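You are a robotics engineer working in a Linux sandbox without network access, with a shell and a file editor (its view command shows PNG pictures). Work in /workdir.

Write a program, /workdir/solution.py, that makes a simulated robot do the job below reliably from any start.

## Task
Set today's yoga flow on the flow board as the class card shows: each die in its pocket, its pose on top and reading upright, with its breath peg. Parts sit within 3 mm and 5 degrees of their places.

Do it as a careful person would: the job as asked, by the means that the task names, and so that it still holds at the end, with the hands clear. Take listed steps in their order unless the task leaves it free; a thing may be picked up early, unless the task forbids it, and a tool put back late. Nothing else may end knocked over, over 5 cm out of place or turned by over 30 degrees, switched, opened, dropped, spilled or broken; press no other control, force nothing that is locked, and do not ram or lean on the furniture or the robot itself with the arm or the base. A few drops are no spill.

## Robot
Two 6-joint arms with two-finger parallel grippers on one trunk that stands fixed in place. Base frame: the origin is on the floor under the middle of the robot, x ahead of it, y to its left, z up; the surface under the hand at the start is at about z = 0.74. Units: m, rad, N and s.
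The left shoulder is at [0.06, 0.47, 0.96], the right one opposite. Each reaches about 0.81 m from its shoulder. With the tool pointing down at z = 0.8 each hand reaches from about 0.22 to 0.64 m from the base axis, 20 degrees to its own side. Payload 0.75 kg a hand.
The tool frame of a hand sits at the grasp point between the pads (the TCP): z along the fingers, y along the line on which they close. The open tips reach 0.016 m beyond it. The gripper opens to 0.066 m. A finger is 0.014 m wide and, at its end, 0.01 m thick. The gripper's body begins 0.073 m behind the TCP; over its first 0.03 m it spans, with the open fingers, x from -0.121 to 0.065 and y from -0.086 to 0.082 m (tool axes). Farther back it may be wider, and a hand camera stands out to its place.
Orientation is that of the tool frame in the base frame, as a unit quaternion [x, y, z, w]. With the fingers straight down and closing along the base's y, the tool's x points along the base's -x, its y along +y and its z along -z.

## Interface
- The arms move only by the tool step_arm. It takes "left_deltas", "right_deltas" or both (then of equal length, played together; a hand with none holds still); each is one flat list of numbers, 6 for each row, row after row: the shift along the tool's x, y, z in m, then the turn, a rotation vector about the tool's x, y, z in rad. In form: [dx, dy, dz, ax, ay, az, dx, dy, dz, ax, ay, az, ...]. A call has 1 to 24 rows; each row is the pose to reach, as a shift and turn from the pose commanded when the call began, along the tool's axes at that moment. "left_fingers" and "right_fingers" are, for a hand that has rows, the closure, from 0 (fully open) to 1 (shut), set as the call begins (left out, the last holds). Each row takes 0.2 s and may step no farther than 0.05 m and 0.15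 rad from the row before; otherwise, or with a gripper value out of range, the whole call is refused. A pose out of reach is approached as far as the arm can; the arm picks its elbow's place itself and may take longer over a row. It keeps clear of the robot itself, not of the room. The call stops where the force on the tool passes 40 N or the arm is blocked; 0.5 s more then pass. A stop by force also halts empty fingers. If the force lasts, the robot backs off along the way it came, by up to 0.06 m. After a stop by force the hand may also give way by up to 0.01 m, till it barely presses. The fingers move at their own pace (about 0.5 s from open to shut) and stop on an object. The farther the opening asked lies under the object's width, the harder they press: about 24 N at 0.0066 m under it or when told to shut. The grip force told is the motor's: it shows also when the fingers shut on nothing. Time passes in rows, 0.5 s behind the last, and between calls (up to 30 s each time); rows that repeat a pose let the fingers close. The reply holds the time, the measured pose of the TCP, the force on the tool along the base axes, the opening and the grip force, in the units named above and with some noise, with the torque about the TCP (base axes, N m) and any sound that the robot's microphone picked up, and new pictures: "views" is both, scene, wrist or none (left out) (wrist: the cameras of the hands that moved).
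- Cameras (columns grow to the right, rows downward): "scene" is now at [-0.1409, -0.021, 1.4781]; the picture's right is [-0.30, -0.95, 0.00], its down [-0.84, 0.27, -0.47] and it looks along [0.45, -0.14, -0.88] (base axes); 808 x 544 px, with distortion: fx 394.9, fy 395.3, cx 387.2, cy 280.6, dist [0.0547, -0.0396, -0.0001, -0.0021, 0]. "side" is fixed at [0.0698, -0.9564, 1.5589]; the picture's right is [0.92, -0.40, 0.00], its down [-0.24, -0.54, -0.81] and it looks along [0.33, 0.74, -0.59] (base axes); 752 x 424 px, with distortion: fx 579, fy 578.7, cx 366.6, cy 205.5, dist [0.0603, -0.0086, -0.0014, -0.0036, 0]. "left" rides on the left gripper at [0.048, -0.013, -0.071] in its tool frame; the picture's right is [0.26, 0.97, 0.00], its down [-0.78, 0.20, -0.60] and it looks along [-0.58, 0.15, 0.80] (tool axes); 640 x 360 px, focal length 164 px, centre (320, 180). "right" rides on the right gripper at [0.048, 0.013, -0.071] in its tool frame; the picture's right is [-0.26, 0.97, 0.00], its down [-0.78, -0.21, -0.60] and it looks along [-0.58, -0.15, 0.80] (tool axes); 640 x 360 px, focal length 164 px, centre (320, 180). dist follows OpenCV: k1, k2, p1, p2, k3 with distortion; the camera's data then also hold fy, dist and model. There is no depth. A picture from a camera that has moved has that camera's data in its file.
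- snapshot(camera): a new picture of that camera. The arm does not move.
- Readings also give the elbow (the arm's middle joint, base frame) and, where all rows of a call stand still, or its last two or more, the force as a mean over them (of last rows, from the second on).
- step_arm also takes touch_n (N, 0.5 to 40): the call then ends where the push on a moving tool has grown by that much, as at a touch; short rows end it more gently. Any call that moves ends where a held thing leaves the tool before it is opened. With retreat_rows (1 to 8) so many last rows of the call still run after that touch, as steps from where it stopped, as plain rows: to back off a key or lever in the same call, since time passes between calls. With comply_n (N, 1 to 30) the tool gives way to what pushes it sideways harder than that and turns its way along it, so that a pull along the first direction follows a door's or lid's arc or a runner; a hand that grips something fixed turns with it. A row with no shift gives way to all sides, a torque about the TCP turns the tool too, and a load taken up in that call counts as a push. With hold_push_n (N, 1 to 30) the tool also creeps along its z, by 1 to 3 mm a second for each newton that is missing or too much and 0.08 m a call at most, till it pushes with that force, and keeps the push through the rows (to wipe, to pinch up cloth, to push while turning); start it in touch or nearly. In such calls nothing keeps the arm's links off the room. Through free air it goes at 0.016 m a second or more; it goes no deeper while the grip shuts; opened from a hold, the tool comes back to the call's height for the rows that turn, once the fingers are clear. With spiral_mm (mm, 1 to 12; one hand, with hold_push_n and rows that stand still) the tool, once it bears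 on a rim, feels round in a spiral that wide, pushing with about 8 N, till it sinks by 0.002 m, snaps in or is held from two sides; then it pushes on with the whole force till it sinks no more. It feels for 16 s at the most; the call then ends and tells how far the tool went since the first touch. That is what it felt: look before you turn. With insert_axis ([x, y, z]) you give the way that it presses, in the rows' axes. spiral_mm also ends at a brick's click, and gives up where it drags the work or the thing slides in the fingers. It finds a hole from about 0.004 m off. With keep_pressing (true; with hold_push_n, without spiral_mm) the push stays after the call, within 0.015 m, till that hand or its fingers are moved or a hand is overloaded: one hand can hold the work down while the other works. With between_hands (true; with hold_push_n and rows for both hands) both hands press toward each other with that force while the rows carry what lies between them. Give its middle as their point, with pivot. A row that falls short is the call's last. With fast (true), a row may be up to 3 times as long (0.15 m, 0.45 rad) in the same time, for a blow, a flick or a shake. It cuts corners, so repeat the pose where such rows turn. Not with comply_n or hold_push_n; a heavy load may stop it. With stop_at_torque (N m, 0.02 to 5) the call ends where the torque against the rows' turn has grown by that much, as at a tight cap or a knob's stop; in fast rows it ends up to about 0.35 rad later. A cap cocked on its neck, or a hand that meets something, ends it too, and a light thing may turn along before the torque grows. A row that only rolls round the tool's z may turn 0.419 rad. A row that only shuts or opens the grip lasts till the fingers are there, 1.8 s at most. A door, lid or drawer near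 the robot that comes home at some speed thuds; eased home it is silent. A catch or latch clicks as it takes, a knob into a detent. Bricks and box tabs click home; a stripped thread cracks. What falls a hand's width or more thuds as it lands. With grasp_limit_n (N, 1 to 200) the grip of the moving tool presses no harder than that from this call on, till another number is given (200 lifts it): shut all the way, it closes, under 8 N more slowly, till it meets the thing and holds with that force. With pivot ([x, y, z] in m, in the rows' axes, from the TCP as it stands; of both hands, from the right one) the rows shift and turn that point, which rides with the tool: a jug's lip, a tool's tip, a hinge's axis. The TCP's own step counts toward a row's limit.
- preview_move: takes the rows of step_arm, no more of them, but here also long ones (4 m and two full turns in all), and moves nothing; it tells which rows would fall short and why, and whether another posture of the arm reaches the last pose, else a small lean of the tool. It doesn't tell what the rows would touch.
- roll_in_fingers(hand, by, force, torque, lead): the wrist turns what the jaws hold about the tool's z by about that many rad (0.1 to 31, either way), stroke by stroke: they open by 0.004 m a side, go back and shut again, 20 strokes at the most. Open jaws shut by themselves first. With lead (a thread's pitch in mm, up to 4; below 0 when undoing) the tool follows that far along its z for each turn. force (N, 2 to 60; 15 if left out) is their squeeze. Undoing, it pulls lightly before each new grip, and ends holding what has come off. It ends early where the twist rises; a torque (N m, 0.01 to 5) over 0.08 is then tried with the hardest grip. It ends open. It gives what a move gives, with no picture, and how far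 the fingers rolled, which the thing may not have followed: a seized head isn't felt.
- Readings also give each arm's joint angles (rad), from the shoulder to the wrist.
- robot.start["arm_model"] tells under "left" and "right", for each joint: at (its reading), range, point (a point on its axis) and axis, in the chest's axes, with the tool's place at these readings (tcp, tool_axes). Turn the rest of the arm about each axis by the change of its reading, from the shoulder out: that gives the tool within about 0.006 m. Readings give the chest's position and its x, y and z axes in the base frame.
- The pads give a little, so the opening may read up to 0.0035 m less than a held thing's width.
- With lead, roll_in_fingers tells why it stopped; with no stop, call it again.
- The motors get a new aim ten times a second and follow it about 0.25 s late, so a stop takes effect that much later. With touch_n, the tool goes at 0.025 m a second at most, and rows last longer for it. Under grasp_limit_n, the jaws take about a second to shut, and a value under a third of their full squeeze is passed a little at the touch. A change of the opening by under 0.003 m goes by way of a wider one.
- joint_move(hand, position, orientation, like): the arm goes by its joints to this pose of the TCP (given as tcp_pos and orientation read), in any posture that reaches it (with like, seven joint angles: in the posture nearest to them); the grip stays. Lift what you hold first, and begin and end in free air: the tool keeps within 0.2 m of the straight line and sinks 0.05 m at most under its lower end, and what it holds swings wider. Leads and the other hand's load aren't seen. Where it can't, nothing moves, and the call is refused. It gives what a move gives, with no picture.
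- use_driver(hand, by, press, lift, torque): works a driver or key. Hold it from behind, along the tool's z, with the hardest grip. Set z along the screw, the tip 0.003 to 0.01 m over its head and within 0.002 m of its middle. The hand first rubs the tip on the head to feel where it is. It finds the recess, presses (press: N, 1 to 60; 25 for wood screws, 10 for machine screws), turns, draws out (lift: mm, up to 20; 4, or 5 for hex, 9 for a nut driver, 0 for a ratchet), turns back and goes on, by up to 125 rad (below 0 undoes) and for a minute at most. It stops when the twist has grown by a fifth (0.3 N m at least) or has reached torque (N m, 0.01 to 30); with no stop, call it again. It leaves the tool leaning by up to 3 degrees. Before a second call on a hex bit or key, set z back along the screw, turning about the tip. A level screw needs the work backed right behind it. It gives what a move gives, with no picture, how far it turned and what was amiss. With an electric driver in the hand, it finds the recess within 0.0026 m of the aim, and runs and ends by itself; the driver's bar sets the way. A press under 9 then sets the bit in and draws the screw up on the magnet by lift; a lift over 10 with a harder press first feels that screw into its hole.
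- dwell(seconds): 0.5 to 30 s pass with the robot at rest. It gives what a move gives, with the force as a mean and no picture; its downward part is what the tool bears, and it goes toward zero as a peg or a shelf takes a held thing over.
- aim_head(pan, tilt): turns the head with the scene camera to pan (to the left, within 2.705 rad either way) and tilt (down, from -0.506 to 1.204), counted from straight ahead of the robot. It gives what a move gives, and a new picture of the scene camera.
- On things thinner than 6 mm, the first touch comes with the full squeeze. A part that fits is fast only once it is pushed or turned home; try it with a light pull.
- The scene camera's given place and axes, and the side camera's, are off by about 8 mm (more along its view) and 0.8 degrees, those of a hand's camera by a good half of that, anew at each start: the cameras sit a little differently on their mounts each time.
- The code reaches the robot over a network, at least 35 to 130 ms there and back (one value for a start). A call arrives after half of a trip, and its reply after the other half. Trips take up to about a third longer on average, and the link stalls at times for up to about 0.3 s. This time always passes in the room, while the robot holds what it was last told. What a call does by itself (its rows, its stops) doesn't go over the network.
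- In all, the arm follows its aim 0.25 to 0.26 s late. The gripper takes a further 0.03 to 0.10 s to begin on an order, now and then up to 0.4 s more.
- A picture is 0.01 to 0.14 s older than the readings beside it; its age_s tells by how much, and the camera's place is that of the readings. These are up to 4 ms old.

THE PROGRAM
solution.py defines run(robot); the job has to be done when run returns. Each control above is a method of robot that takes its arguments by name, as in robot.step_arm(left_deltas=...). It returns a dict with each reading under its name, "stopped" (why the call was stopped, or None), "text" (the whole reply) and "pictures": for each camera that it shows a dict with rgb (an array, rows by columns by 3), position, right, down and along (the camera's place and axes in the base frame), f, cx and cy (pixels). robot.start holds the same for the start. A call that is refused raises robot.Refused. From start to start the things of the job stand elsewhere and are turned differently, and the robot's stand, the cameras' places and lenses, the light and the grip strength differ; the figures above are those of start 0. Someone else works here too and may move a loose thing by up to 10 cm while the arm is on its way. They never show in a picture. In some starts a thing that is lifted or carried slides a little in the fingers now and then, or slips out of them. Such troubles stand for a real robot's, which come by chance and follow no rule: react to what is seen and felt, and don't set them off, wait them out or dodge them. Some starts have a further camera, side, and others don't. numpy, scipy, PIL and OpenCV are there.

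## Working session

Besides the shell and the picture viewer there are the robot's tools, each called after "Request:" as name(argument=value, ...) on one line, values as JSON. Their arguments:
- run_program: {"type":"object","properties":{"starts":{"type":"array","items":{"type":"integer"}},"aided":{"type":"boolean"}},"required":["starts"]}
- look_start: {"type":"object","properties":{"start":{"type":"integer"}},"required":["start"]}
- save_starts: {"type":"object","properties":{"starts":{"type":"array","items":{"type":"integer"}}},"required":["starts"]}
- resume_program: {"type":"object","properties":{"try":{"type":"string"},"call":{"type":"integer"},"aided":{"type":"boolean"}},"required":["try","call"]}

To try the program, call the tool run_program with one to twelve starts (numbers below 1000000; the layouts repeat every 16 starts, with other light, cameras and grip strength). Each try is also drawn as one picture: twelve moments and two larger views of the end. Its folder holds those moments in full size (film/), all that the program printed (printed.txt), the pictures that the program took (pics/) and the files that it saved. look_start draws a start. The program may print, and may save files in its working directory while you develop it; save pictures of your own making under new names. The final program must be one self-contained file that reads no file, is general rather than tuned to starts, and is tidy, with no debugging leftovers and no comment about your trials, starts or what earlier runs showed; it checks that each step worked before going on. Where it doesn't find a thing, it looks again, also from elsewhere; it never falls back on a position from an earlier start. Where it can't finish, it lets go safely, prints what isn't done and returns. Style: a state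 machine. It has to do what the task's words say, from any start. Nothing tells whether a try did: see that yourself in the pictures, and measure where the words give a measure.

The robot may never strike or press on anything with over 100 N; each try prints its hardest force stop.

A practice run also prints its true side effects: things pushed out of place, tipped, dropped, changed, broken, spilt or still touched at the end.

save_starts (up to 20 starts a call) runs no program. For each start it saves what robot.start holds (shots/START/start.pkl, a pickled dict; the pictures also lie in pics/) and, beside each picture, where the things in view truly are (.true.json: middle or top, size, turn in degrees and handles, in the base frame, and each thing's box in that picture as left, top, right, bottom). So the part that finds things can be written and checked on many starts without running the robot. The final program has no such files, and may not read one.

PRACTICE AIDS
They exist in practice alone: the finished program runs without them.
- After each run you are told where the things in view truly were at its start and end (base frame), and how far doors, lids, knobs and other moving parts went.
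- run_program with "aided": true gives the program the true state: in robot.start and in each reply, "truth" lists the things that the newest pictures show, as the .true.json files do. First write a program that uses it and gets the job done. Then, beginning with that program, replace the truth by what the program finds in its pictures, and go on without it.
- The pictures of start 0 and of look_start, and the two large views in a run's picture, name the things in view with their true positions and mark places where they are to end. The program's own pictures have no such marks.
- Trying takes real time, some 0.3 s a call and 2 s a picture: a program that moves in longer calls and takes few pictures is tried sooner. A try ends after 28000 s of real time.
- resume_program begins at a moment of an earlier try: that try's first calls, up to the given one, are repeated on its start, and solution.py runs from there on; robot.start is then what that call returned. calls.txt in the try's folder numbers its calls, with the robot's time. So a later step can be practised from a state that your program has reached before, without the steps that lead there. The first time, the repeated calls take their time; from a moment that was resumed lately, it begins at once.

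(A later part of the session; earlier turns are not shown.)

```bash
cd /workdir && cat src/job.py
```

```text
# ---------------------------------------------------------------- the job

STIRRING = [(-0.003 - 0.006 * t, (0.0014 + 0.0008 * t) * rz(4 * np.pi * t)[:, 0] * (t < 1)) for t in np.linspace(0, 1, 18)]


class State(enum.Enum):
    READ, SURVEY, CALIBRATE, SEARCH, CHOOSE, INSPECT, UNBLOCK, SCOOP, APPROACH = range(9)
    GRASP, CARRY, SET_DOWN, INSERT, CHECK, RECOVER, FINISH, DONE = range(9, 17)


class Part:
    """A loose die or peg, its pose, and the distance from which that was seen (without limit once it is in doubt)."""

    def __init__(self, kind, colour, W, distance=np.inf):
        self.kind, self.colour, self.W, self.distance = kind, colour, W, distance

    def __str__(self):
        return f"{self.colour} {self.kind.name}"

    @property
    def corners(self):
        return apply(self.W, self.kind.corners)


class Place:
    """A pocket or a hole, with the part that belongs there and that part's pose P on the board."""

    def __init__(self, kind, colour, P, name):
        self.kind, self.colour, self.P, self.name = kind, colour, P, name
        self.filled, self.tries = False, 0

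    @property
    def open(self):
        return not self.filled and self.tries < TRIES

    def seat(self, board, W):
        """The pose in this place that is nearest to W: a peg may keep its spin."""
        goal = board @ self.P
        if self.kind is PEG:
            spin = goal[:3, :3].T @ W[:3, :3]
            goal = goal @ pose(rz(np.arctan2(spin[1, 0] - spin[0, 1], spin[0, 0] + spin[1, 1])))
        return goal

    def traps(self, board, part):
        """Whether the part is a peg that has fallen into this pocket."""
        inside = within(board @ self.P, POCKET_HALF)(part.W[:3, 3])
        return self.kind is DIE and part.kind is PEG and inside and part.W[2, 3] < BOARD_TOP + 0.003

    def shows_filled(self, view, board):
        T = inv(view.T) @ board @ self.P
        if self.kind is DIE:
            shifts = grid(*[np.linspace(-0.004, 0.004, 5)] * 2, [0])
            return max(ink_score(view, moved(T, shift), self.colour, view.blocked) for shift in shifts) > 0.35
        return sample(view.colour(self.colour), view.pixels(apply(T, HEAD_CORNERS * 0.7))).max() > 0.5


def places_of(flow):
    pockets = [Place(DIE, colour, pose(FACES[face].T, pocket_point(slot) + (DIE_HALF - POCKET_DEPTH) * UP), f"pocket {slot + 1}")
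               for slot, (colour, face, _) in enumerate(flow)]
    return pockets + [Place(PEG, breath, pose(p=hole_point(slot) + HEAD_HALF * UP), f"hole {slot + 1}")
                      for slot, (_, _, breath) in enumerate(flow)]


def card_strips(card):
    return [apply(card, grid((-CARD_WIDTH / 2, CARD_WIDTH / 2), (s, s + 0.02), (0, -0.1 * (s > 0))))
            for s in np.arange(0, CARD_LENGTH, 0.02)]


def within(frame, half):
    """A test of whether points lie over the rectangle of this size round the frame's origin."""
    return lambda points: (np.abs(apply(inv(frame), points)[..., :2]) < half).all(-1)


class Job:
    """Each state is a method that does its step, checks it, and returns the next state or raises a Setback."""

    def __init__(self, robot):
        self.robot = robot
        self.arms = [Arm(robot, hand) for hand in SIDE]
        self.lens, self.gain = np.eye(4), 1.0
        self.board = self.card = self.holder = self.order = self.urgent = None
        self.places, self.loose, self.woodwork, self.spots, self.shunned, self.refuted = [], [], [], [], [], []
        self.arm = self.part = self.place = self.planner = self.G = self.H = self.hold = self.view = None
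        self.searches = self.calibrations = 0

    def run(self):
        state, setbacks = State.READ, 0
        while state is not State.DONE:
            try:
                state = getattr(self, state.name.lower())()
            except (Setback, self.robot.Refused) as setback:
                print(f"{state.name}: {setback}")
                setbacks += 1
                state = State.RECOVER if setbacks < MAX_SETBACKS else State.FINISH if setbacks < MAX_SETBACKS + 3 else State.DONE
        undone = [place.name for place in self.places if not place.filled] if self.places else ["the whole flow"]
        print("Not done: " + ", ".join(undone) if undone else "The flow is set.")

    # ------------------------------------------------------------ what is known of the table

    def seated(self, kinds=(DIE, PEG)):
        return [Part(p.kind, p.colour, self.board @ p.P) for p in self.places if p.filled and p.kind in kinds]

    def terrain(self, *without):
        fixed = [ROBOT_PLATE, apply(self.board, corners_of(BOARD_HALF))] + card_strips(self.card) + self.woodwork
        parts = [part for part in self.loose + self.seated() if not any(np.array_equal(part.W, gone.W) for gone in without)]
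        return Terrain(fixed, [part.corners for part in parts])

    def plan(self, part, place, *without):
        """A planner that brings the part to this place, or with none to a free spot, as if those other parts were gone."""
        goal = None if place is None else self.board @ place.P
        return Planner(self.able_arms(), self.terrain(part, *without), part.kind, goal, self.spots, self.shunned)

    def levels(self, kind):
        """The heights on which a part may rest, each with where that holds."""
        inside = within(self.board, BOARD_HALF[:2])
        area = within(pose(p=np.r_[WORK_AREA.mean(0), 0]), np.ptp(WORK_AREA, axis=0) / 2)
        levels = [(TABLE, lambda points: area(points) & ~inside(points)), (BOARD_TOP, within(self.board, BOARD_HALF[:2] + 0.005))]
        pockets = [within(self.board @ place.P, POCKET_HALF + 0.008 - kind.radius)
                   for place in self.places if place.kind is DIE and not place.filled]
        if pockets:
            levels.append((BOARD_TOP - POCKET_DEPTH, lambda points: np.any([pocket(points) for pocket in pockets], 0)))
        if self.holder is not None:
            levels.append((self.holder[2, 3], within(self.holder, HOLDER_HALF[:2])))
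        return levels

    def parts_in(self, view, farthest):
        """The dice that show in the view and have not been seated, and the pegs that are not known yet."""
        found, known = [], self.loose + self.seated()
        for colour in filter(self.wanted, DICE):
            score, W = find_die(view, colour, self.levels(DIE))
            if score < 0.35:
                score, W = find_tilted_die(view, colour, within(self.board, BOARD_HALF[:2] + 0.04))
            found += [(DIE, colour, W)] * int(score >= 0.35)
        for peg in (part for part in known if part.kind is PEG):
            view.draw(view.blocked, apply(inv(view.T) @ peg.W, 1.3 * HEAD_CORNERS))
        for colour in filter(self.wanted, BREATHS):
            found += [(PEG, colour, W) for _, W in find_pegs(view, colour, self.levels(PEG), farthest)
                      if not any(peg.colour == colour and view.in_line(W, peg.W) for peg in known)]
        return [Part(kind, colour, W, gap(W, view.T)[0]) for kind, colour, W in found
                if farthest < 1 or sum(other == colour and gap(W, place)[0] < 0.02 for other, place in self.refuted) < 2]

    def take_in(self, parts):
        """Adds those of the parts that are missing and do not lie where one is known already."""
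        for part in parts:
            if part.colour in self.missing() and all(gap(part.W, other.W)[0] > 0.016 for other in self.loose + self.seated()):
                self.loose.append(part)

    def wanted(self, colour):
        return sum(place.colour == colour and not place.filled for place in self.places)

    def missing(self):
        return {place.colour for place in self.places
                if sum(part.colour == place.colour for part in self.loose) < self.wanted(place.colour)}

    def fit_board(self, view, starts, prior, pivot, expected):
        dice = [(place.colour, place.P) for place in self.places if place.filled and place.kind is DIE]
        match = set_board_matches(view, dice, [part.corners for part in self.loose + self.seated([PEG])])
        return max((fit_pose(view, T, match, (9, 6, 4, 3, 2, 2), prior, pivot, expected) for T in starts), key=lambda fit: fit.count)

    def head_view(self, pan, tilt):
        picture = self.robot.aim_head(pan=pan, tilt=tilt)["pictures"]["scene"]
        if not self.places:
            self.gain = table_gain(View(picture, picture_pose(picture)))
        return View(picture, picture_pose(picture) @ self.lens, self.gain)

    # ------------------------------------------------------------ moves and looks that the states share

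    def travel(self, arm, G, opening, held=None, H=None):
        points = gripper_points(arm.hand, opening)
        if held is not None:
            points = np.r_[points, apply(H, filled(held.kind.corners, 0.008))]
        path = route(arm, G, self.terrain() if held is None else self.terrain(held), points)
        if path is None:
            raise Setback("no free way there")
        arm.follow(path, opening=None if held else opening)

    def park(self, arm):
        G = tool(PARK[arm.hand])
        if gap(arm.T, G)[0] > 0.03:
            if arm.T[2, 3] < 1.02:
                self.travel(arm, G, FULL_OPENING)
            arm.swing(G)

    def look_at_part(self):
        """Takes a picture and blocks out what hides the part: the board, and other parts, whose share of it is given."""
        view = self.view = self.arm.look()
        corners = self.part.corners
        own, before = (np.zeros_like(view.blocked) for _ in range(2))
        view.draw(own, apply(inv(view.T), corners))
        for other in self.loose + self.seated():
            if gap(other.W, view.T)[0] < gap(self.part.W, view.T)[0] - 0.02:
                view.draw(before, apply(inv(view.T) @ other.W, 1.1 * other.kind.corners))
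        view.blocked |= before & cv2.dilate(own, np.ones((15, 15), np.uint8))
        if self.part.kind is DIE and corners[:, 2].min() < BOARD_TOP - 0.004 and within(self.board, BOARD_HALF[:2])(self.part.W[:3, 3]):
            above = view.draw(np.zeros_like(own), apply(inv(view.T), np.maximum(corners, (-1, -1, BOARD_TOP))))
            view.blocked |= cv2.dilate(own & ~above, np.ones((3, 3), np.uint8)) & ~above
        return (own & before).sum() / (own.sum() + 1)

    def locate(self):
        """Finds the part at rest near where it is believed to be."""
        self.look_at_part()
        part, view = self.part, self.view
        if part.kind is DIE:
            score, T = sight_die(view, inv(view.T) @ part.W, part.colour, belief(0.006, 0.1), [])
            found = [(score, view.T @ T)] if score > 0.6 else sorted(
                (find_die(view, part.colour, self.levels(DIE)), search_die(view, part.colour, part.W[:3, 3])), key=lambda die: -die[0])
        else:
            found = find_pegs(view, part.colour, self.levels(PEG), 0.3)
        others = [other for other in self.loose + self.seated() if other is not part and other.colour == part.colour]
        found = [W for score, W in found if score > 0.4 and gap(W, part.W)[0] < min([0.03] + [gap(W, other.W)[0] for other in others])]
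        if not found:
            part.distance = np.inf
            self.refuted.append((part.colour, part.W))
            raise Setback(f"the {part} is not where it was")
        part.W = levelled(found[0]) if gap(found[0], levelled(found[0]))[1] < 0.12 else found[0]
        part.distance = gap(part.W, view.T)[0]

    def sight_held(self, settled=False):
        """Looks at the part in the fingers. Once its pose there is settled, only a clear slide changes it."""
        arm, part = self.arm, self.part
        if abs(arm.width - part.kind.widths[self.hold]) > 0.007:
            raise Setback(f"the {part} is not in the fingers")
        part.W = arm.T @ self.H
        if self.look_at_part() > 0.25:
            return
        slides = np.r_[grid((-0.006, 0, 0.006), [0], (-0.006, 0, 0.006), [0], (-0.3, 0, 0.3), [0]),
                       np.outer((-0.012, -0.018, -0.024), np.r_[arm.T[2, :3], 0, 0, 0])] @ np.kron(np.eye(2), arm.mount[:3, :3])
        prior = belief((0.004, 0.0015, 0.004), (0.04, 0.25 if settled else 0.08, 0.04), arm.mount[:3, :3].T)
        score, T = part.kind.sight(self.view, inv(arm.mount) @ self.H, part.colour, prior, slides)
        if score > 0.3 and not (settled and close(arm.mount @ T, self.H, 0.0025, 0.08)):
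            self.H = arm.mount @ T
        part.W = arm.T @ self.H
        if score <= 0.3 or np.linalg.norm(self.H[:3, 3] - part.kind.grips[self.hold]) > 0.012:
            raise Setback(f"the {part} does not sit in the fingers as it should")

    def sight_board(self, board, shift, turn):
        """The board's pose as the hand's last picture has it."""
        T = inv(self.view.T) @ board
        fit = self.fit_board(self.view, [T], belief(shift, turn), inv(self.arm.mount)[:3, 3], T)
        if fit.support < 0.25 or fit.count < 20:
            raise Setback("the board does not show where it was")
        return self.view.T @ fit.T

    def let_go(self):
        """Opens the fingers a little and lifts them off the part."""
        arm, part = self.arm, self.part
        arm.fingers(part.kind.opening(self.hold))
        self.H = None
        arm.glide(moved(arm.T, HOVER * UP), step=0.012)

    # ------------------------------------------------------------ the states

    def read(self):
        """Finds the board, which also trues up the head's camera, and reads the class card."""
        for arm in self.arms:
            arm.swing(tool(PARK[arm.hand]))
        for aim in HEAD_AIMS * 2:
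            view = self.head_view(*aim)
            fits = find_board(view, 0.012)
            if fits and fits[0].support > 0.7:
                self.board = levelled(view.T @ fits[0].T)
                self.board[:3, 3] = view.on_plane(view.project(self.board[:3, 3]), BOARD_TOP)
                truly = self.board @ inv(fits[0].T)
                self.lens, view.T = self.lens @ inv(view.T) @ truly, truly
                self.card, flow = read_card(view)
                if flow:
                    self.places = places_of(flow)
                    return State.SURVEY
        print("The board or the class card was not found.")
        return State.FINISH

    def survey(self):
        """Takes stock of the table with the hands out of the way."""
        for arm in self.arms:
            self.park(arm)
        view = self.head_view(*HEAD_AIMS[0])
        self.track_board(view)
        for place in self.places:
            place.filled = bool(place.filled and place.shows_filled(view, self.board))
        known, self.loose = [part for part in self.loose if part.distance < 2 * NEAR], []
        for part in self.parts_in(view, 2.0):
            self.take_in([old for old in known if old.colour == part.colour and view.in_line(old.W, part.W)][:1] or [part])
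        self.take_in(known)
        bodies = [apply(self.board, corners_of(BOARD_HALF))] + [part.corners for part in self.loose + self.seated()]
        self.holder, others = find_woodwork(view, bodies)
< truncated lines 288-369 >
...rd @ place.P)[:3, 3]])
            stretch = min((np.maximum(np.linalg.norm(ends - SHOULDER[hand], axis=1) - 0.6, 0) ** 2).sum() for hand in SIDE)
            return 100 * (place.colour != part.colour) + stretch - (np.linalg.norm(ends[0] - ends[1]) < 0.008)

        places = [place for place in self.places if not place.filled]
        costs = np.reshape([cost(place, part) for place in places for part in self.loose], (len(places), len(self.loose)))
        return {places[i]: self.loose[j] for i, j in zip(*linear_sum_assignment(costs)) if costs[i, j] < 50}

    def choose(self):
        """Picks the next place: one that leaves room for the others, and whose part is easy to fetch as things stand."""
        if not self.able_arms():
            print("Neither hand's camera makes out the board.")
            return State.FINISH
        if self.missing() and self.searches < 1:
            return State.SEARCH
        for self.place, self.part in itertools.product(self.places, self.loose):
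            if self.place.open and self.place.traps(self.board, self.part):
                return State.SCOOP
        if self.order is None:
            bare = Terrain([ROBOT_PLATE, apply(self.board, corners_of(BOARD_HALF))] + card_strips(self.card), [])
            self.order = filling_order(self.able_arms(), bare, self.board, self.places)
        step, regret = (table[sum(place.filled << i for i, place in enumerate(self.places))] for table in self.order)
        regret = regret + [0.4 * place.tries for place in self.places]
        partners, best = self.partners(), np.inf
        hurried = self.urgent in partners and self.urgent.open
        on_board = within(self.board, BOARD_HALF[:2] + 0.03)
        for i in np.argsort(regret):
            place = self.places[i]
            part, goal = partners.get(place), self.board @ place.P
            if part is None or not place.open or (hurried and place is not self.urgent) or self.squatters(place, part):
                continue
            ease = 5.0 * on_board(part.W[:3, 3])
            if best > regret[i] + 0.35 - ease:
                planner = self.plan(part, place)
                cost = planner.pick(part.W)[0]
                overturn = np.arccos(np.clip(part.W[2, :3] @ goal[2, :3], -1, 1))
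                excess = regret[i] + (3 if cost == np.inf and part.distance > NEAR else max(cost - step[i] - overturn - ease, -0.1 * ease))
                if excess < best:
                    best, self.place, self.part, self.planner, planned = excess, place, part, planner, cost < np.inf
        if best < NO_WAY / 2 or (best < np.inf and hurried):
            self.place.tries += 1
            return State.APPROACH if planned else State.INSPECT
        if self.missing() and self.searches < 3:
            return State.SEARCH
        waiting = [place for place in (self.places[i] for i in np.argsort(regret)) if place in partners and place.open]
        self.urgent = self.urgent if hurried else next(iter(waiting), None)
        return State.UNBLOCK if hurried else State.CHOOSE if waiting else State.FINISH

    def squatters(self, place, part):
        """The other loose parts that lie in this place."""
        return [other for other in self.loose
                if other is not part and gap(other.W, self.board @ place.P)[0] < other.kind.radius + place.kind.radius]

    def unblock(self):
        """Has a part that bars the way to the urgent place or to its part taken to a free spot, even one that is seated."""
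        place = self.place = self.urgent
        part, goal = self.partners()[place], self.board @ place.P
        others = [other for other in self.loose + self.seated() if other is not part]
        blockers = sorted(others, key=lambda other: min(gap(other.W, part.W)[0], gap(other.W, goal)[0]))[:7]
        least = self.plan(part, place, *blockers).pick(part.W)[0]
        for other in blockers[::-1] if least < np.inf else []:
            fewer = [blocker for blocker in blockers if blocker is not other]
            if self.plan(part, place, *fewer).pick(part.W)[0] < least + 2.5:
                blockers = fewer
        for self.part in self.squatters(place, part) + blockers if least < np.inf else []:
            self.planner = self.plan(self.part, None)
            if self.planner.pick(self.part.W)[0] < np.inf:
                for seat in self.places:
                    if seat.filled and np.array_equal(self.board @ seat.P, self.part.W):
                        seat.filled, seat.tries = False, min(seat.tries, TRIES / 2)
                        self.loose.append(self.part)
                place.tries += 0.5
                return State.APPROACH
        print(f"There is no way to bring the {part} to {place.name}.")
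        place.tries = TRIES
        return State.CHOOSE

    def scoop(self):
        """Takes a peg out of a pocket: the fingers draw it to the middle, where they have just room to go down beside it."""
        part, pocket, terrain, wide = self.part, self.place, self.terrain(self.part), 2 * POCKET_HALF + 0.003
        pocket.tries += 1

        def over_rim(board, yaw, tilt):
            middle = moved(board @ pocket.P, (POCKET_DEPTH - DIE_HALF + 0.002 + PAD_HALF_WIDTH * abs(np.sin(tilt))) * UP)[:3, 3]
            return tool(middle, heading(board[:3, 0]) + yaw, tilt) @ pose(p=-TIP * UP)

        def cost(arm, yaw, tilt):
            G = over_rim(self.board, yaw, tilt)
            return pose_cost(arm, G, wide, terrain) + abs(tilt) + 4 * (G[:3, 1] @ part.W[:3, 2]) ** 2

        arm, *lean = min(itertools.product(self.able_arms(), YAWS[::3], DIE.tilts), key=lambda way: cost(*way))
        if cost(arm, *lean) == np.inf:
            raise Setback(f"no way to get the {part} out of {pocket.name}")
        self.take_over(arm)
        self.travel(arm, moved(over_rim(self.board, *lean), 0.04 * UP), wide)
        self.locate()
        if not pocket.traps(self.board, part):
            return State.CHOOSE
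        G, part.distance = over_rim(self.sight_board(self.board, 0.005, 0.03), *lean), np.inf
        arm.glide(moved(G, 0.012 * UP), G, step=0.006)
        arm.fingers(2 * HEAD_RADIUS + 0.001)
        arm.glide(moved(G, -0.004 * UP), *(moved(G, shift + (height - 0.0015) * UP) for height, shift in STIRRING), step=0.003)
        if arm.T[2, 3] < G[2, 3] - 0.005:
            arm.fingers(0.0)
            self.H, self.hold = inv(arm.T) @ part.W, 1
        arm.glide(moved(G, HOVER * UP), step=0.008)
        if not arm.holding:
            raise Setback(f"the {part} is still in {pocket.name}")
        return State.RECOVER

    def inspect(self):
        """Takes a closer look at a part for which, as seen from afar, there is no way."""
        place = self.part.W[:3, 3] + 0.08 * UP
        for arm in sorted(self.able_arms(), key=lambda arm: np.linalg.norm(place - SHOULDER[arm.hand])):
            for G in self.outlook(arm, place, 0.0, 20, 0.1):
                self.take_over(arm)
                self.travel(arm, G, 0.04)
                self.locate()
                return State.SURVEY if self.is_seated() else State.CHOOSE
        raise Setback(f"the {self.part} is out of reach")

    def approach(self):
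        """Brings a hand over the part and makes sure of its pose."""
        part, stands = self.part, []
        for _ in range(6):
            cost, arm, G, self.hold = self.planner.pick(part.W, stands)
            if cost == np.inf:
                raise Setback(f"no way to grip the {part}")
            self.G = G
            if stands and arm is self.arm and close(G, stands[-1][1], 0.012, 0.25):
                return State.GRASP
            self.take_over(arm)
            self.travel(arm, moved(G, HOVER * UP), part.kind.opening(self.hold))
            self.locate()
            stands.append((arm, G))
            if self.is_seated():
                return State.SURVEY
        raise Setback(f"the {part} does not keep its place")

    def is_seated(self):
        """Whether the part, as just seen, sits in its place; if so, the place is filled. Depth is seen less well than the rest."""
        part, place = self.part, self.place
        if part.colour != place.colour or gap(part.W, self.board @ place.P)[0] > 0.012:
            return False
        seat = place.seat(self.sight_board(self.board, 0.005, 0.03), part.W)
        miss, ray = part.W[:3, 3] - seat[:3, 3], unit(seat[:3, 3] - self.view.T[:3, 3])
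        if abs(miss @ ray) < 0.006 and np.linalg.norm(np.cross(miss, ray)) < 0.0025 and gap(part.W, seat)[1] < 0.09:
            place.filled, self.searches = True, 0
            self.loose.remove(part)
        return place.filled

    def grasp(self):
        """Lowers the hand, shuts it and lifts the part."""
        arm, part, G = self.arm, self.part, self.G
        self.shunned.append((arm.hand, G))
        part.distance = np.inf
        arm.glide(moved(G, 0.035 * UP), G, step=0.01)
        if gap(arm.T, G)[0] > 0.007:
            raise Setback("the hand does not get down to the part")
        arm.fingers(0.0, rows=5)
        if abs(arm.width - part.kind.widths[self.hold]) > 0.005:
            raise Setback(f"the fingers missed the {part}")
        self.H = part.kind.gripped(inv(arm.T) @ part.W, self.hold)
        arm.glide(moved(arm.T, HOVER * UP), step=0.015)
        self.sight_held()
        self.shunned.pop()
        return State.CARRY

    def carry(self):
        """Takes the part to above its place, or above a free spot where it is set down to be gripped anew."""
        arm = self.arm
        for _ in range(4):
            goal, final = self.planner.put(arm, self.H, self.hold)
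            if goal is None:
                raise Setback("no way to put the part down")
            self.G = goal @ inv(self.H)
            self.travel(arm, moved(self.G, HOVER * UP), self.part.kind.opening(self.hold), self.part, self.H)
            self.sight_held()
            if close(goal @ inv(self.H), self.G, 0.01, 0.12):
                self.G = goal @ inv(self.H) if final else moved(self.G, (goal[2, 3] - (self.G @ self.H)[2, 3]) * UP)
                return State.INSERT if final else State.SET_DOWN
        raise Setback("the part keeps sliding in the fingers")

    def set_down(self):
        arm, part = self.arm, self.part
        arm.glide(moved(self.G, 0.02 * UP), self.G, step=0.008)
        W = arm.T @ self.H
        self.let_go()
        part.W = part.kind.resting(levelled(W)[:3, :3], W[:3, 3])
        self.locate()
        self.place.tries += 0.25
        self.planner.revise()
        return State.APPROACH if self.place.open and self.planner.goal is not None else State.SURVEY

    def insert(self):
        """Lowers the part into its place and stirs it if it bears on the rim. Each new try is corrected by the last miss."""
        arm, part, place, sink = self.arm, self.part, self.place, self.part.kind.sink
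        board = self.sight_board(self.board, 0.005, 0.03)
        if gap(board @ place.P, self.board @ place.P)[0] > 0.012:
            raise Setback("the board has moved")
        bias = np.zeros(3)

        def over(height, shift):
            """The tool's pose with the part's foot so high over the rim."""
            return moved(place.seat(board, arm.T @ self.H), (sink + height) * board[:3, 2] + shift) @ inv(self.H)

        def felt_depth():
            return (over(0, bias)[:3, 3] - arm.T[:3, 3]) @ board[:3, 2]

        def seen_miss():
            """From the middle of the rim to the part's foot."""
            nonlocal board
            self.sight_held(settled=True)
            with contextlib.suppress(Setback):
                board = self.sight_board(board, 0.002, 0.015)
            rim = moved(board @ place.P, (sink - part.kind.foot) * board[:3, 2])[:3, 3]
            return apply(part.W @ inv(place.seat(board, part.W)), rim - sink * board[:3, 2]) - rim

        arm.glide(over(0.025, bias), over(0.008, bias), step=0.012)
        bias -= 0.6 * (seen_miss() - 0.008 * board[:3, 2])
        H = self.H
        for hop in range(HOPS):
            if self.H is not H and self.planner.cost(arm, over(0.003 - sink, 0 * UP), self.hold) == np.inf:
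                arm.glide(moved(arm.T, 0.03 * UP), step=0.012)
                return State.CARRY
            dither = 0.0005 * np.sqrt(hop) * rz(2.4 * hop)[:, 0]
            arm.glide(*(over(height, bias + dither) for height in (0.008, 0.004, -0.006)), step=0.004)
            if felt_depth() < 0.004:
                arm.glide(*(over(height, bias + dither + rz(hop) @ shift) for height, shift in STIRRING))
            if felt_depth() > 0.004:
                arm.glide(moved(arm.T, (felt_depth() - sink - 0.0015) * UP), step=0.003)
            depth = felt_depth()
            try:
                miss = seen_miss()
            except Setback:
                if depth < 0.006 or not arm.holding:
                    raise
                miss = -depth * UP
            height = miss @ board[:3, 2]
            if depth > 0.006 and height < -0.006:
                self.let_go()
                part.W = place.seat(board, part.W)
                return State.CHECK
            bias -= 0.4 * (miss - dither) * (1, 1, 0) + np.clip(height + depth, -0.002, 0.002) * UP
            arm.glide(moved(arm.T, (0.008 + max(depth, 0)) * UP), step=0.005)
        raise Setback(f"the {part} does not go into {place.name}")

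    def check(self):
        self.locate()
        if not self.is_seated():
            print(f"CHECK: the {self.part} does not sit in {self.place.name}")
        return State.SURVEY

    def recover(self):
        """Frees the hand; a part that it still holds is first put on the table."""
        arm = self.arm
        if arm is not None:
            if arm.stopped:
                arm.swing(moved(arm.T, 0.02 * UP))
            if self.H is not None and arm.holding:
                self.put_away()
            self.H = None
            arm.fingers(max(0.03, min(arm.width + 0.012, FULL_OPENING)))
            stop = raised(arm, arm.T, min(arm.T[2, 3] + HOVER, 1.06))
            if stop is not None:
                arm.glide(arm.placed(stop), step=0.012)
        return State.SURVEY if self.places else State.FINISH

    def put_away(self):
        arm, part, H = self.arm, self.part, self.H
        self.H = None
        terrain, opening = self.terrain(part), part.kind.opening(self.hold)
        goals = [part.kind.resting(rz(yaw) @ (arm.T @ H)[:3, :3], spot) @ inv(H) for spot in self.spots for yaw in YAWS]
        cost, k = min(((pose_cost(arm, G, opening, terrain) + gap(G, arm.T)[0], k) for k, G in enumerate(goals)), default=(np.inf, 0))
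        if cost < np.inf:
            arm.glide(moved(arm.T, 0.02 * UP), step=0.01)
            self.travel(arm, moved(goals[k], HOVER * UP), opening, part, H)
            arm.glide(goals[k], step=0.008)

    def finish(self):
        if self.H is not None:
            self.recover()
        for arm in self.arms:
            self.park(arm)
        return State.DONE


def run(robot):
    Job(robot).run()
```

```bash
cd /workdir && sed -n 278,372p src/job.py
```

```text
        view = self.head_view(*HEAD_AIMS[0])
        self.track_board(view)
        for place in self.places:
            place.filled = bool(place.filled and place.shows_filled(view, self.board))
        known, self.loose = [part for part in self.loose if part.distance < 2 * NEAR], []
        for part in self.parts_in(view, 2.0):
            self.take_in([old for old in known if old.colour == part.colour and view.in_line(old.W, part.W)][:1] or [part])
        self.take_in(known)
        bodies = [apply(self.board, corners_of(BOARD_HALF))] + [part.corners for part in self.loose + self.seated()]
        self.holder, others = find_woodwork(view, bodies)
        self.woodwork = [np.r_[points, points + 0.075 * UP] for points in others]
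        if self.holder is not None:
            self.woodwork.append(apply(self.holder, corners_of(HOLDER_HALF)))
        self.spots = free_spots(view)
        return State.CALIBRATE if self.able_arms() != self.arms and self.calibrations < 2 else State.CHOOSE

    def track_board(self, view):
        T = inv(view.T) @ self.board
        starts = [T]
        for _ in range(2):
            prior = resting_belief(view, (0.02, 0.02, 0.0005), (0.002, 0.002, 0.1))
            fit = max((self.fit_board(view, [start], prior, start[:3, 3], start) for start in starts), key=lambda fit: fit.count)
            if fit.support > 0.6:
                if not close(fit.T, T, 0.002, 0.007):
                    self.board, self.order = levelled(view.T @ fit.T), None
                return
            W = slab_guess(view, view.colour("wood"), BOARD_HALF)[1]
            starts = [inv(view.T) @ W @ pose(rz(np.pi * (W[:3, 0] @ self.board[:3, 0] < 0)))]

    def calibrate(self):
        """Learns each arm's offsets from its views of the board in several postures."""
        self.calibrations += 1
        for arm in self.arms:
            for G in self.board_outlooks(arm):
                if arm.lessons < 4:
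                    self.take_over(arm)
                    self.travel(arm, G, FULL_OPENING)
                    view = arm.look()
                    T, pivot = inv(view.T) @ self.board, inv(arm.mount)[:3, 3]
                    starts = likely_poses(view, "wood", BOARD_CREASES, T, pivot, arm.camera_spread(pivot)[1], 6)
                    fit = self.fit_board(view, starts, belief(0.03, 0.08), pivot, T)
                    if fit.support > 0.6:
                        arm.learn(self.board, fit, pivot)
        return State.CHOOSE if self.able_arms() == self.arms else State.SURVEY

    def board_outlooks(self, arm):
        along = self.board[:3, 0] * np.sign(self.board[1, 0]) * -SIDE[arm.hand]
        for u, height, yaw, tilt in CALIBRATION:
            yield from self.outlook(arm, self.board[:3, 3] + u * along + (-0.07, 0, height), yaw, tilt)

    def outlook(self, arm, place, yaw, tilt, farthest=0.22):
        """The tool pose at this place, drawn toward the shoulder as far as it must be, as a list that is empty if there is none."""
        terrain, outward = self.terrain(), unit((place - SHOULDER[arm.hand]) * (1, 1, 0))
        poses = (tool(place - back * outward, heading(outward) / 2 + yaw, np.radians(tilt)) for back in np.arange(0, farthest, 0.03))
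        return list(itertools.islice((G for G in poses if pose_cost(arm, moved(G, -0.03 * UP), FULL_OPENING, terrain) < 1), 1))

    def able_arms(self):
        return [arm for arm in self.arms if arm.lessons >= 2]

    def search(self):
        """Looks for the missing parts with the head turned elsewhere, then with the hands' cameras from above."""
        self.searches += 1
        for view, farthest in self.search_views():
            self.take_in(self.parts_in(view, farthest))
            if not self.missing():
                break
        return State.CHOOSE

    def search_views(self):
        for arm in self.arms:
            self.park(arm)
        for aim in HEAD_AIMS[1:]:
            yield self.head_view(*aim), 2.0
        ahead = self.board[:3, 1] * np.sign(self.board[0, 1])
        behind = [(apply(self.board, np.array([u, 0, 0.075])) + 0.085 * ahead, 0.0, 35) for u in (-0.16, -0.05, 0.05, 0.16)]
        for arm in self.able_arms():
            self.take_over(arm)
            above = [(place, 0.4 * SIDE[arm.hand], 20) for place in grid((0.6, 0.36), (0.3, 0.15, 0.0), [0.9]) * (1, -SIDE[arm.hand], 1)]
            for place, yaw, tilt in [look for look in behind if look[0][1] * SIDE[arm.hand] < 0.05] + above:
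                for G in self.outlook(arm, place, yaw, tilt):
                    self.travel(arm, G, FULL_OPENING)
                    yield arm.look(), 2 * NEAR

    def take_over(self, arm):
        """Makes this arm the working one."""
        self.park(next(other for other in self.arms if other is not arm))
        self.arm = arm

    def partners(self):
        """For each open place its loose part, if seen: pegs go where one arm can take them, and stay where they sit."""
        def cost(place, part):
            ends = np.array([part.W[:3, 3], (self.board @ place.P)[:3, 3]])
            stretch = min((np.maximum(np.linalg.norm(ends - SHOULDER[hand], axis=1) - 0.6, 0) ** 2).sum() for hand in SIDE)
            return 100 * (place.colour != part.colour) + stretch - (np.linalg.norm(ends[0] - ends[1]) < 0.008)
```

```bash
cd /workdir && cat src/head.py src/arm.py src/geo.py
```

```text
import base64
import contextlib
import enum
import functools
import itertools
import zlib

import cv2
import numpy as np
from scipy.optimize import linear_sum_assignment
from scipy.spatial.transform import Rotation

UP = np.array([0.0, 0.0, 1.0])
TABLE = 0.74
GREY = 100.0
SLOTS = 6
BOARD_HALF = np.array([0.215, 0.065, 0.013])
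BOARD_ROUND = 0.002
BOARD_TOP = TABLE + 0.026
PITCH, POCKET_V, POCKET_HALF, HOLE_V, HOLE_RADIUS = 0.068, 0.016, 0.0205, -0.040, 0.0048
COLOURS = {"wood": (33, 12, 0.17, 0.3), "red": (357, 11, 0.4, 0.6), "orange": (24, 9, -0.02, 0.07), "yellow": (50, 9, 0.55, 0.7),
           "green": (108, 28, 0.3, 0.45), "teal": (183, 17, 0.35, 0.55), "blue": (222, 14, 0.3, 0.48), "purple": (274, 22, 0.28, 0.42)}
TIP = np.array([0.004, 0, 0.0164])
FINGER_OUTLINE = [((9.3, 0, 16.4), (-1.1, 0, 16.4), 4, 0.25, 0.75), ((-1.1, 0, 16.4), (-22.3, 6, -40), 14, 0.08, 0.9),
                  ((15.7, 18.4, -20), (9.3, 0, 16.4), 12, 0.1, 0.92)]
FINGER_PIECES = [
    [(9.3, 0, 16.4), (-1.1, 0, 16.4), (-22.3, 6, -40), (18.8, 5.7, -36), (15.7, 18.4, -20), (-14, 18.4, -20), (19, 24, -34), (-22, 26, -42)],
    [(x, y, z) for x, z in ((18.8, -36), (24, -44), (25.5, -49), (24, -54), (19, -57.5), (-19, -57.5), (-25, -52), (-25, -45)) for y in (6.5, 27)],
    [(x, y, z) for x in (-19, 19) for y in (7.7, 27) for z in (-57, -72)]]
PAD_BACK, PAD_HALF_WIDTH = [(9.3, 9, 16.4), (-1.1, 9, 16.4)], 0.007
FULL_OPENING = 0.066
SAG = np.array([[0, 0, 0], [15.7, 10.8, 2.6], [0, 9.5, 2.9], [0, 0, 8], [0, 0, 6], [0, 0, 0]]) * 1e-3
PLAY, PLAY_BY_LOAD = np.array([4.4, 3.0, 5.5, 2.0, 1.0, 3.5]) * 1e-3, np.array([0, 0.5, 0, 0, 0, 0])
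OFFSET_SPREAD = np.array([0.02, 0.02, 0.02, 0.04, 0.04, 0.04] + [0.025, 0.016, 0.01] + [0.004] * 3 + [0.02] * 3)
SCATTER = np.array([0.0006] * 3 + [0.003] * 3)
DIE_HALF, DIE_ROUND, POCKET_DEPTH = 0.02, 0.002, 0.012
HEAD_RADIUS, HEAD_HALF, HEAD_ROUND = 0.009, 0.010, 0.0015
STEM_RADIUS, STEM_END, STEM_ROUND = 0.004, -0.021, 0.0026
DICE = {"green": ("COW", "STAFF", "TREE"), "purple": ("CAT", "STAR", "BOAT"), "red": ("DOG", "WHEEL", "CHAIR"),
        "yellow": ("PLANK", "TREE", "STAR"), "teal": ("COBRA", "BOAT", "WHEEL"), "black": ("CHILD", "CHAIR", "STAFF")}
BREATHS = ("blue", "orange")
WORK_AREA = np.array([[0.17, -0.37], [0.74, 0.58]])
HOLDER_HALF = np.array([0.04, 0.062, 0.01])
CARD_WIDTH, CARD_LENGTH, CARD_LEAN, CARD_PITCH, CARD_DOTS, CARD_TILES, CARD_SCALE = 0.42, 0.3, 0.52, 0.0672, 0.1165, 0.174, 1.5
HAND_BOXES = [((-0.036, -0.086, -0.115), (0.036, 0.086, -0.073)), ((-0.125, -0.024, -0.14), (-0.036, 0.024, -0.088)),
              ((-0.035, -0.035, -0.23), (0.035, 0.035, -0.115))]
CAMERA_BLOCK = np.array([(x, y, -0.14) for x in (-0.125, -0.095, -0.065) for y in (-0.024, 0, 0.024)])
ROBOT_PLATE = np.array([(x, y, 0.835) for x in (-0.1, 0.175) for y in (-0.75, 0.75)])
GRIP = np.array([0.004, 0, 0.0124])
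HOVER, NEAR = 0.05, 0.22
RISK_BY_MARGIN = {0.012: 0.0, 0.008: 0.2, 0.005: 0.7, 0.002: 2.5, 0.0: 6.0}
REGRASP_COST, NO_WAY = 1.0, 50.0
HEAD_AIMS = [(0.1, 0.9), (-0.2, 0.8), (0.4, 1.0)]
PARK = {"left": (0.27, 0.55, 1.06), "right": (0.27, -0.55, 1.06)}
CALIBRATION = [(0.05, 0.14, 0.0, 15), (0.15, 0.1, 0.7, 35), (-0.05, 0.1, -0.6, -10), (0.1, 0.12, -0.9, 30), (0.0, 0.09, 0.8, 0),
               (0.2, 0.11, 0.0, -5), (0.12, 0.15, 0.3, 40), (-0.1, 0.13, 0.0, 30)]
HOPS, TRIES, MAX_SETBACKS = 7, 8, 40


# ---------------------------------------------------------------- one arm

def motor_lead(hand, q):
    """How far each motor's aim must lead its joint: the sag under the arm's weight, and the play from friction."""
    s = SIDE[hand]
    A = rz(s * q[0])
    F = A @ ry(q[1] + q[2])
    G = F @ rz(s * q[3])
    R = G @ ry(q[4])
    axes = np.array([s * UP, A[:, 1], A[:, 1], s * F[:, 2], G[:, 1], s * R[:, 2]])
    levers = axes @ np.cross([(A @ ry(q[1] + BEND))[:, 2], F[:, 2], R[:, 2]], UP).T
    sag = (levers * SAG).sum(1)
    return sag, PLAY + PLAY_BY_LOAD * np.abs(sag)


def between(A, B, t):
    return pose(A[:3, :3] @ rot(t * rotvec(A[:3, :3].T @ B[:3, :3])), (1 - t) * A[:3, 3] + t * B[:3, 3])


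def gap(A, B):
    """Distance and angle between two poses."""
    return np.linalg.norm(A[:3, 3] - B[:3, 3]), np.linalg.norm(rotvec(A[:3, :3].T @ B[:3, :3]))


def close(A, B, distance, angle):
    return bool(np.less(gap(A, B), (distance, angle)).all())


def moved(T, shift):
    return pose(p=shift) @ T


class Setback(Exception):
    """A step did not work out as planned."""


class Arm:
    """An arm's readings and command, with a learnt model of where its tool and camera truly are."""

    def __init__(self, robot, hand):
        self.robot, self.hand = robot, hand
        self.offsets, self.doubt = np.zeros(15), np.diag(OFFSET_SPREAD ** 2)
        self.lessons = 0
        self.note(robot.start)
        view = View(robot.start["pictures"][hand], None)
        self.mount = fit_mount(view, hand, FULL_OPENING)[0]
        view.T = self.T @ self.mount
        view.block_fingers(self.mount, FULL_OPENING)
        self.gain = table_gain(view)
        self.aim = self.q + motor_lead(hand, self.q)[0]

    def note(self, reply):
        h = self.hand
        q = ik(h, pose(Rotation.from_quat(reply[h + "_orientation"]).as_matrix(), reply[h + "_tcp_pos"]))
        self.q = np.delete(reply[h + "_joint angles"], 2) if q is None else q
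        self.width, self.stopped = reply[h + "_width"], reply.get("stopped")
        self.holding = self.width > 0.006 and reply[h + "_gripper_force"] > 5
        self.reply = reply

    def placed(self, q, offsets=None):
        x = self.offsets if offsets is None else offsets
        return moved(fk(self.hand, q + x[:6]) @ twist(x[9:]), x[6:9])

    def joints(self, T):
        x = self.offsets
        q = ik(self.hand, moved(T, -x[6:9]) @ inv(twist(x[9:])))
        return None if q is None else q - x[:6]

    @property
    def T(self):
        return self.placed(self.q)

    def swing(self, T):
        """A long move through free air, by the joints."""
        q = self.joints(T)
        sag, play = motor_lead(self.hand, q)
        aim = q + sag + play * np.sign(q - self.q)
        goal = fk(self.hand, aim)
        self.note(self.robot.joint_move(hand=self.hand, position=goal[:3, 3].tolist(), like=np.insert(aim, 2, 0).tolist(),
                                        orientation=Rotation.from_matrix(goal[:3, :3]).as_quat().tolist()))
        self.aim = aim

    def send(self, aims, opening=None, **options):
        """Plays these motor aims as rows, with more rows ahead of them if the first is far from the present aim."""
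        aims = joint_path(self.hand, [self.aim, aims[0]])[1:-1] + list(aims)
        for first in range(0, len(aims), 24):
            part, origin = aims[first:first + 24], inv(fk(self.hand, self.aim))
            order = {self.hand + "_deltas": np.concatenate([untwist(origin @ fk(self.hand, a)) for a in part]).tolist()}
            if opening is not None:
                order[self.hand + "_fingers"] = float(np.clip(1 - opening / FULL_OPENING, 0, 1))
            self.note(self.robot.step_arm(views="none", **order, **options))
            self.aim = part[-1]
            if self.stopped:
                raise Setback(f"the {self.hand} arm stopped: {self.stopped}")

    def follow(self, path, **options):
        """Moves through these joint angles, each motor leading its joint by its sag and play."""
        last, aims = self.q, []
        lead = self.aim - self.q - motor_lead(self.hand, self.q)[0]
        for q in path:
            sag, play = motor_lead(self.hand, q)
            moving = np.abs(q - last) > 0.0007
            lead = np.where(moving, play * np.sign(q - last), np.clip(lead, -play, play))
            last = np.where(moving, q, last)
            aims.append(last + sag + lead)
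        self.send(aims, **options)

    def glide(self, *goals, step=0.025, **options):
        """Moves the tool along straight lines."""
        path = []
        for start, goal in zip((self.T,) + goals, goals):
            distance, angle = gap(start, goal)
            count = int(max(distance / step, angle / (3.6 * step))) + 1
            path += [self.joints(between(start, goal, (k + 1) / count)) for k in range(count)]
        if any(q is None for q in path):
            raise Setback("a place is out of reach")
        self.follow(path, **options)

    def fingers(self, opening, rows=4, **options):
        self.send([self.aim] * rows, opening, **options)

    def look(self):
        picture = self.robot.snapshot(camera=self.hand)["pictures"][self.hand]
        view = View(picture, self.T @ self.mount, self.gain)
        view.block_fingers(self.mount, self.width)
        return view

    def camera_spread(self, pivot):
        """Slopes of a seen pose by the offsets, and the covariance that is to be expected of it."""
        centre = pose(p=pivot)
        here = self.T @ self.mount @ centre
        J = np.array([untwist(inv(self.placed(self.q, self.offsets + 1e-5 * e) @ self.mount @ centre) @ here)
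                      for e in np.eye(15)]).T / 1e-5
        return J, J @ self.doubt @ J.T + np.diag(SCATTER ** 2)

    def learn(self, thing, fit, pivot):
        """Kalman update of the offsets from a picture of a thing whose pose is known."""
        centre = pose(p=pivot)
        before = self.offsets
        for _ in range(2):
            miss = untwist(inv(centre) @ fit.T @ inv(thing) @ self.T @ self.mount @ centre)
            J, spread = self.camera_spread(pivot)
            gain = self.doubt @ J.T @ np.linalg.inv(spread + 4 * np.linalg.inv(fit.information))
            self.offsets = before + gain @ (miss + J @ (self.offsets - before))
        self.lessons += 1
        self.doubt = self.doubt - gain @ J @ self.doubt + np.diag((0.01 * OFFSET_SPREAD) ** 2)


# ---------------------------------------------------------------- geometry

def rx(a):
    c, s = np.cos(a), np.sin(a)
    return np.array([[1.0, 0, 0], [0, c, -s], [0, s, c]])


def ry(a):
    c, s = np.cos(a), np.sin(a)
    return np.array([[c, 0, s], [0, 1.0, 0], [-s, 0, c]])


def rz(a):
    c, s = np.cos(a), np.sin(a)
    return np.array([[c, -s, 0], [s, c, 0], [0, 0, 1.0]])


def rot(v):
    return cv2.Rodrigues(np.array(v, float))[0]


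def rotvec(R):
    return Rotation.from_matrix(R).as_rotvec()


def pose(R=np.eye(3), p=(0, 0, 0)):
    T = np.eye(4)
    T[:3, :3], T[:3, 3] = R, p
    return T


def inv(T):
    return pose(T[:3, :3].T, -T[:3, :3].T @ T[:3, 3])


def apply(T, X):
    return X @ T[:3, :3].T + T[:3, 3]


def twist(x):
    return pose(rot(x[3:]), x[:3])


def untwist(T):
    return np.r_[T[:3, 3], rotvec(T[:3, :3])]


def unit(v):
    return v / (np.linalg.norm(v, axis=-1, keepdims=True) + 1e-12)


def grid(*axes):
    return np.stack(np.meshgrid(*axes, indexing="ij"), -1).reshape(-1, len(axes))


def heading(v):
    return np.arctan2(v[1], v[0])


def wrap(angle, period=2 * np.pi):
    return (angle + period / 2) % period - period / 2


def levelled(W):
    """The pose turned the least way that makes one of its axes vertical."""
    axis = W[:3, np.abs(W[2, :3]).argmax()]
    return pose(rot(np.cross(axis * np.sign(axis[2]), UP)) @ W[:3, :3], W[:3, 3])


def tool(p, yaw=0.0, tilt=0.0):
    """Tool pose with the fingers down, leaning out toward `yaw` by `tilt` (the camera's side goes down)."""
    return pose(rz(yaw) @ ry(np.pi - tilt), p)


# ---------------------------------------------------------------- arm kinematics

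SIDE = {"left": -1.0, "right": 1.0}
SHOULDER = {"left": np.array([0.06, 0.47, 0.96]), "right": np.array([0.06, -0.47, 0.96])}
UPPER, BEND, FORE, HAND = 0.30585, 0.19595, 0.300, 0.1997
Q_LOW = np.array([-2.97, -1.73, 0.38, -2.0, 0.25, -2.97])
Q_HIGH = np.array([2.97, 1.195, 3.02, 2.0, 2.11, 2.97])


def fk(hand, q):
    s = SIDE[hand]
    A = rz(s * q[0])
    F = A @ ry(q[1] + q[2])
    R = F @ rz(s * q[3]) @ ry(q[4]) @ rz(s * q[5])
    return pose(R, SHOULDER[hand] + UPPER * (A @ ry(q[1] + BEND))[:, 2] + FORE * F[:, 2] + HAND * R[:, 2])


def ik(hand, T):
    """Joint angles with the elbow up and the wrist bent down, or None out of reach."""
    s = SIDE[hand]
    w = T[:3, 3] - HAND * T[:3, 2] - SHOULDER[hand]
    cosine = (w @ w - UPPER ** 2 - FORE ** 2) / (2 * UPPER * FORE)
    if abs(cosine) >= 1:
        return None
    elbow = np.arccos(cosine)
    lean = np.arctan2(np.hypot(w[0], w[1]), w[2]) - np.arctan2(FORE * np.sin(elbow), UPPER + FORE * cosine)
    M = (rz(heading(w)) @ ry(lean + elbow)).T @ T[:3, :3]
    return np.array([s * heading(w), lean - BEND, elbow + BEND, s * np.arctan2(M[1, 2], M[0, 2]),
                     np.arccos(np.clip(M[2, 2], -1, 1)), s * np.arctan2(M[2, 1], -M[2, 0])])
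```

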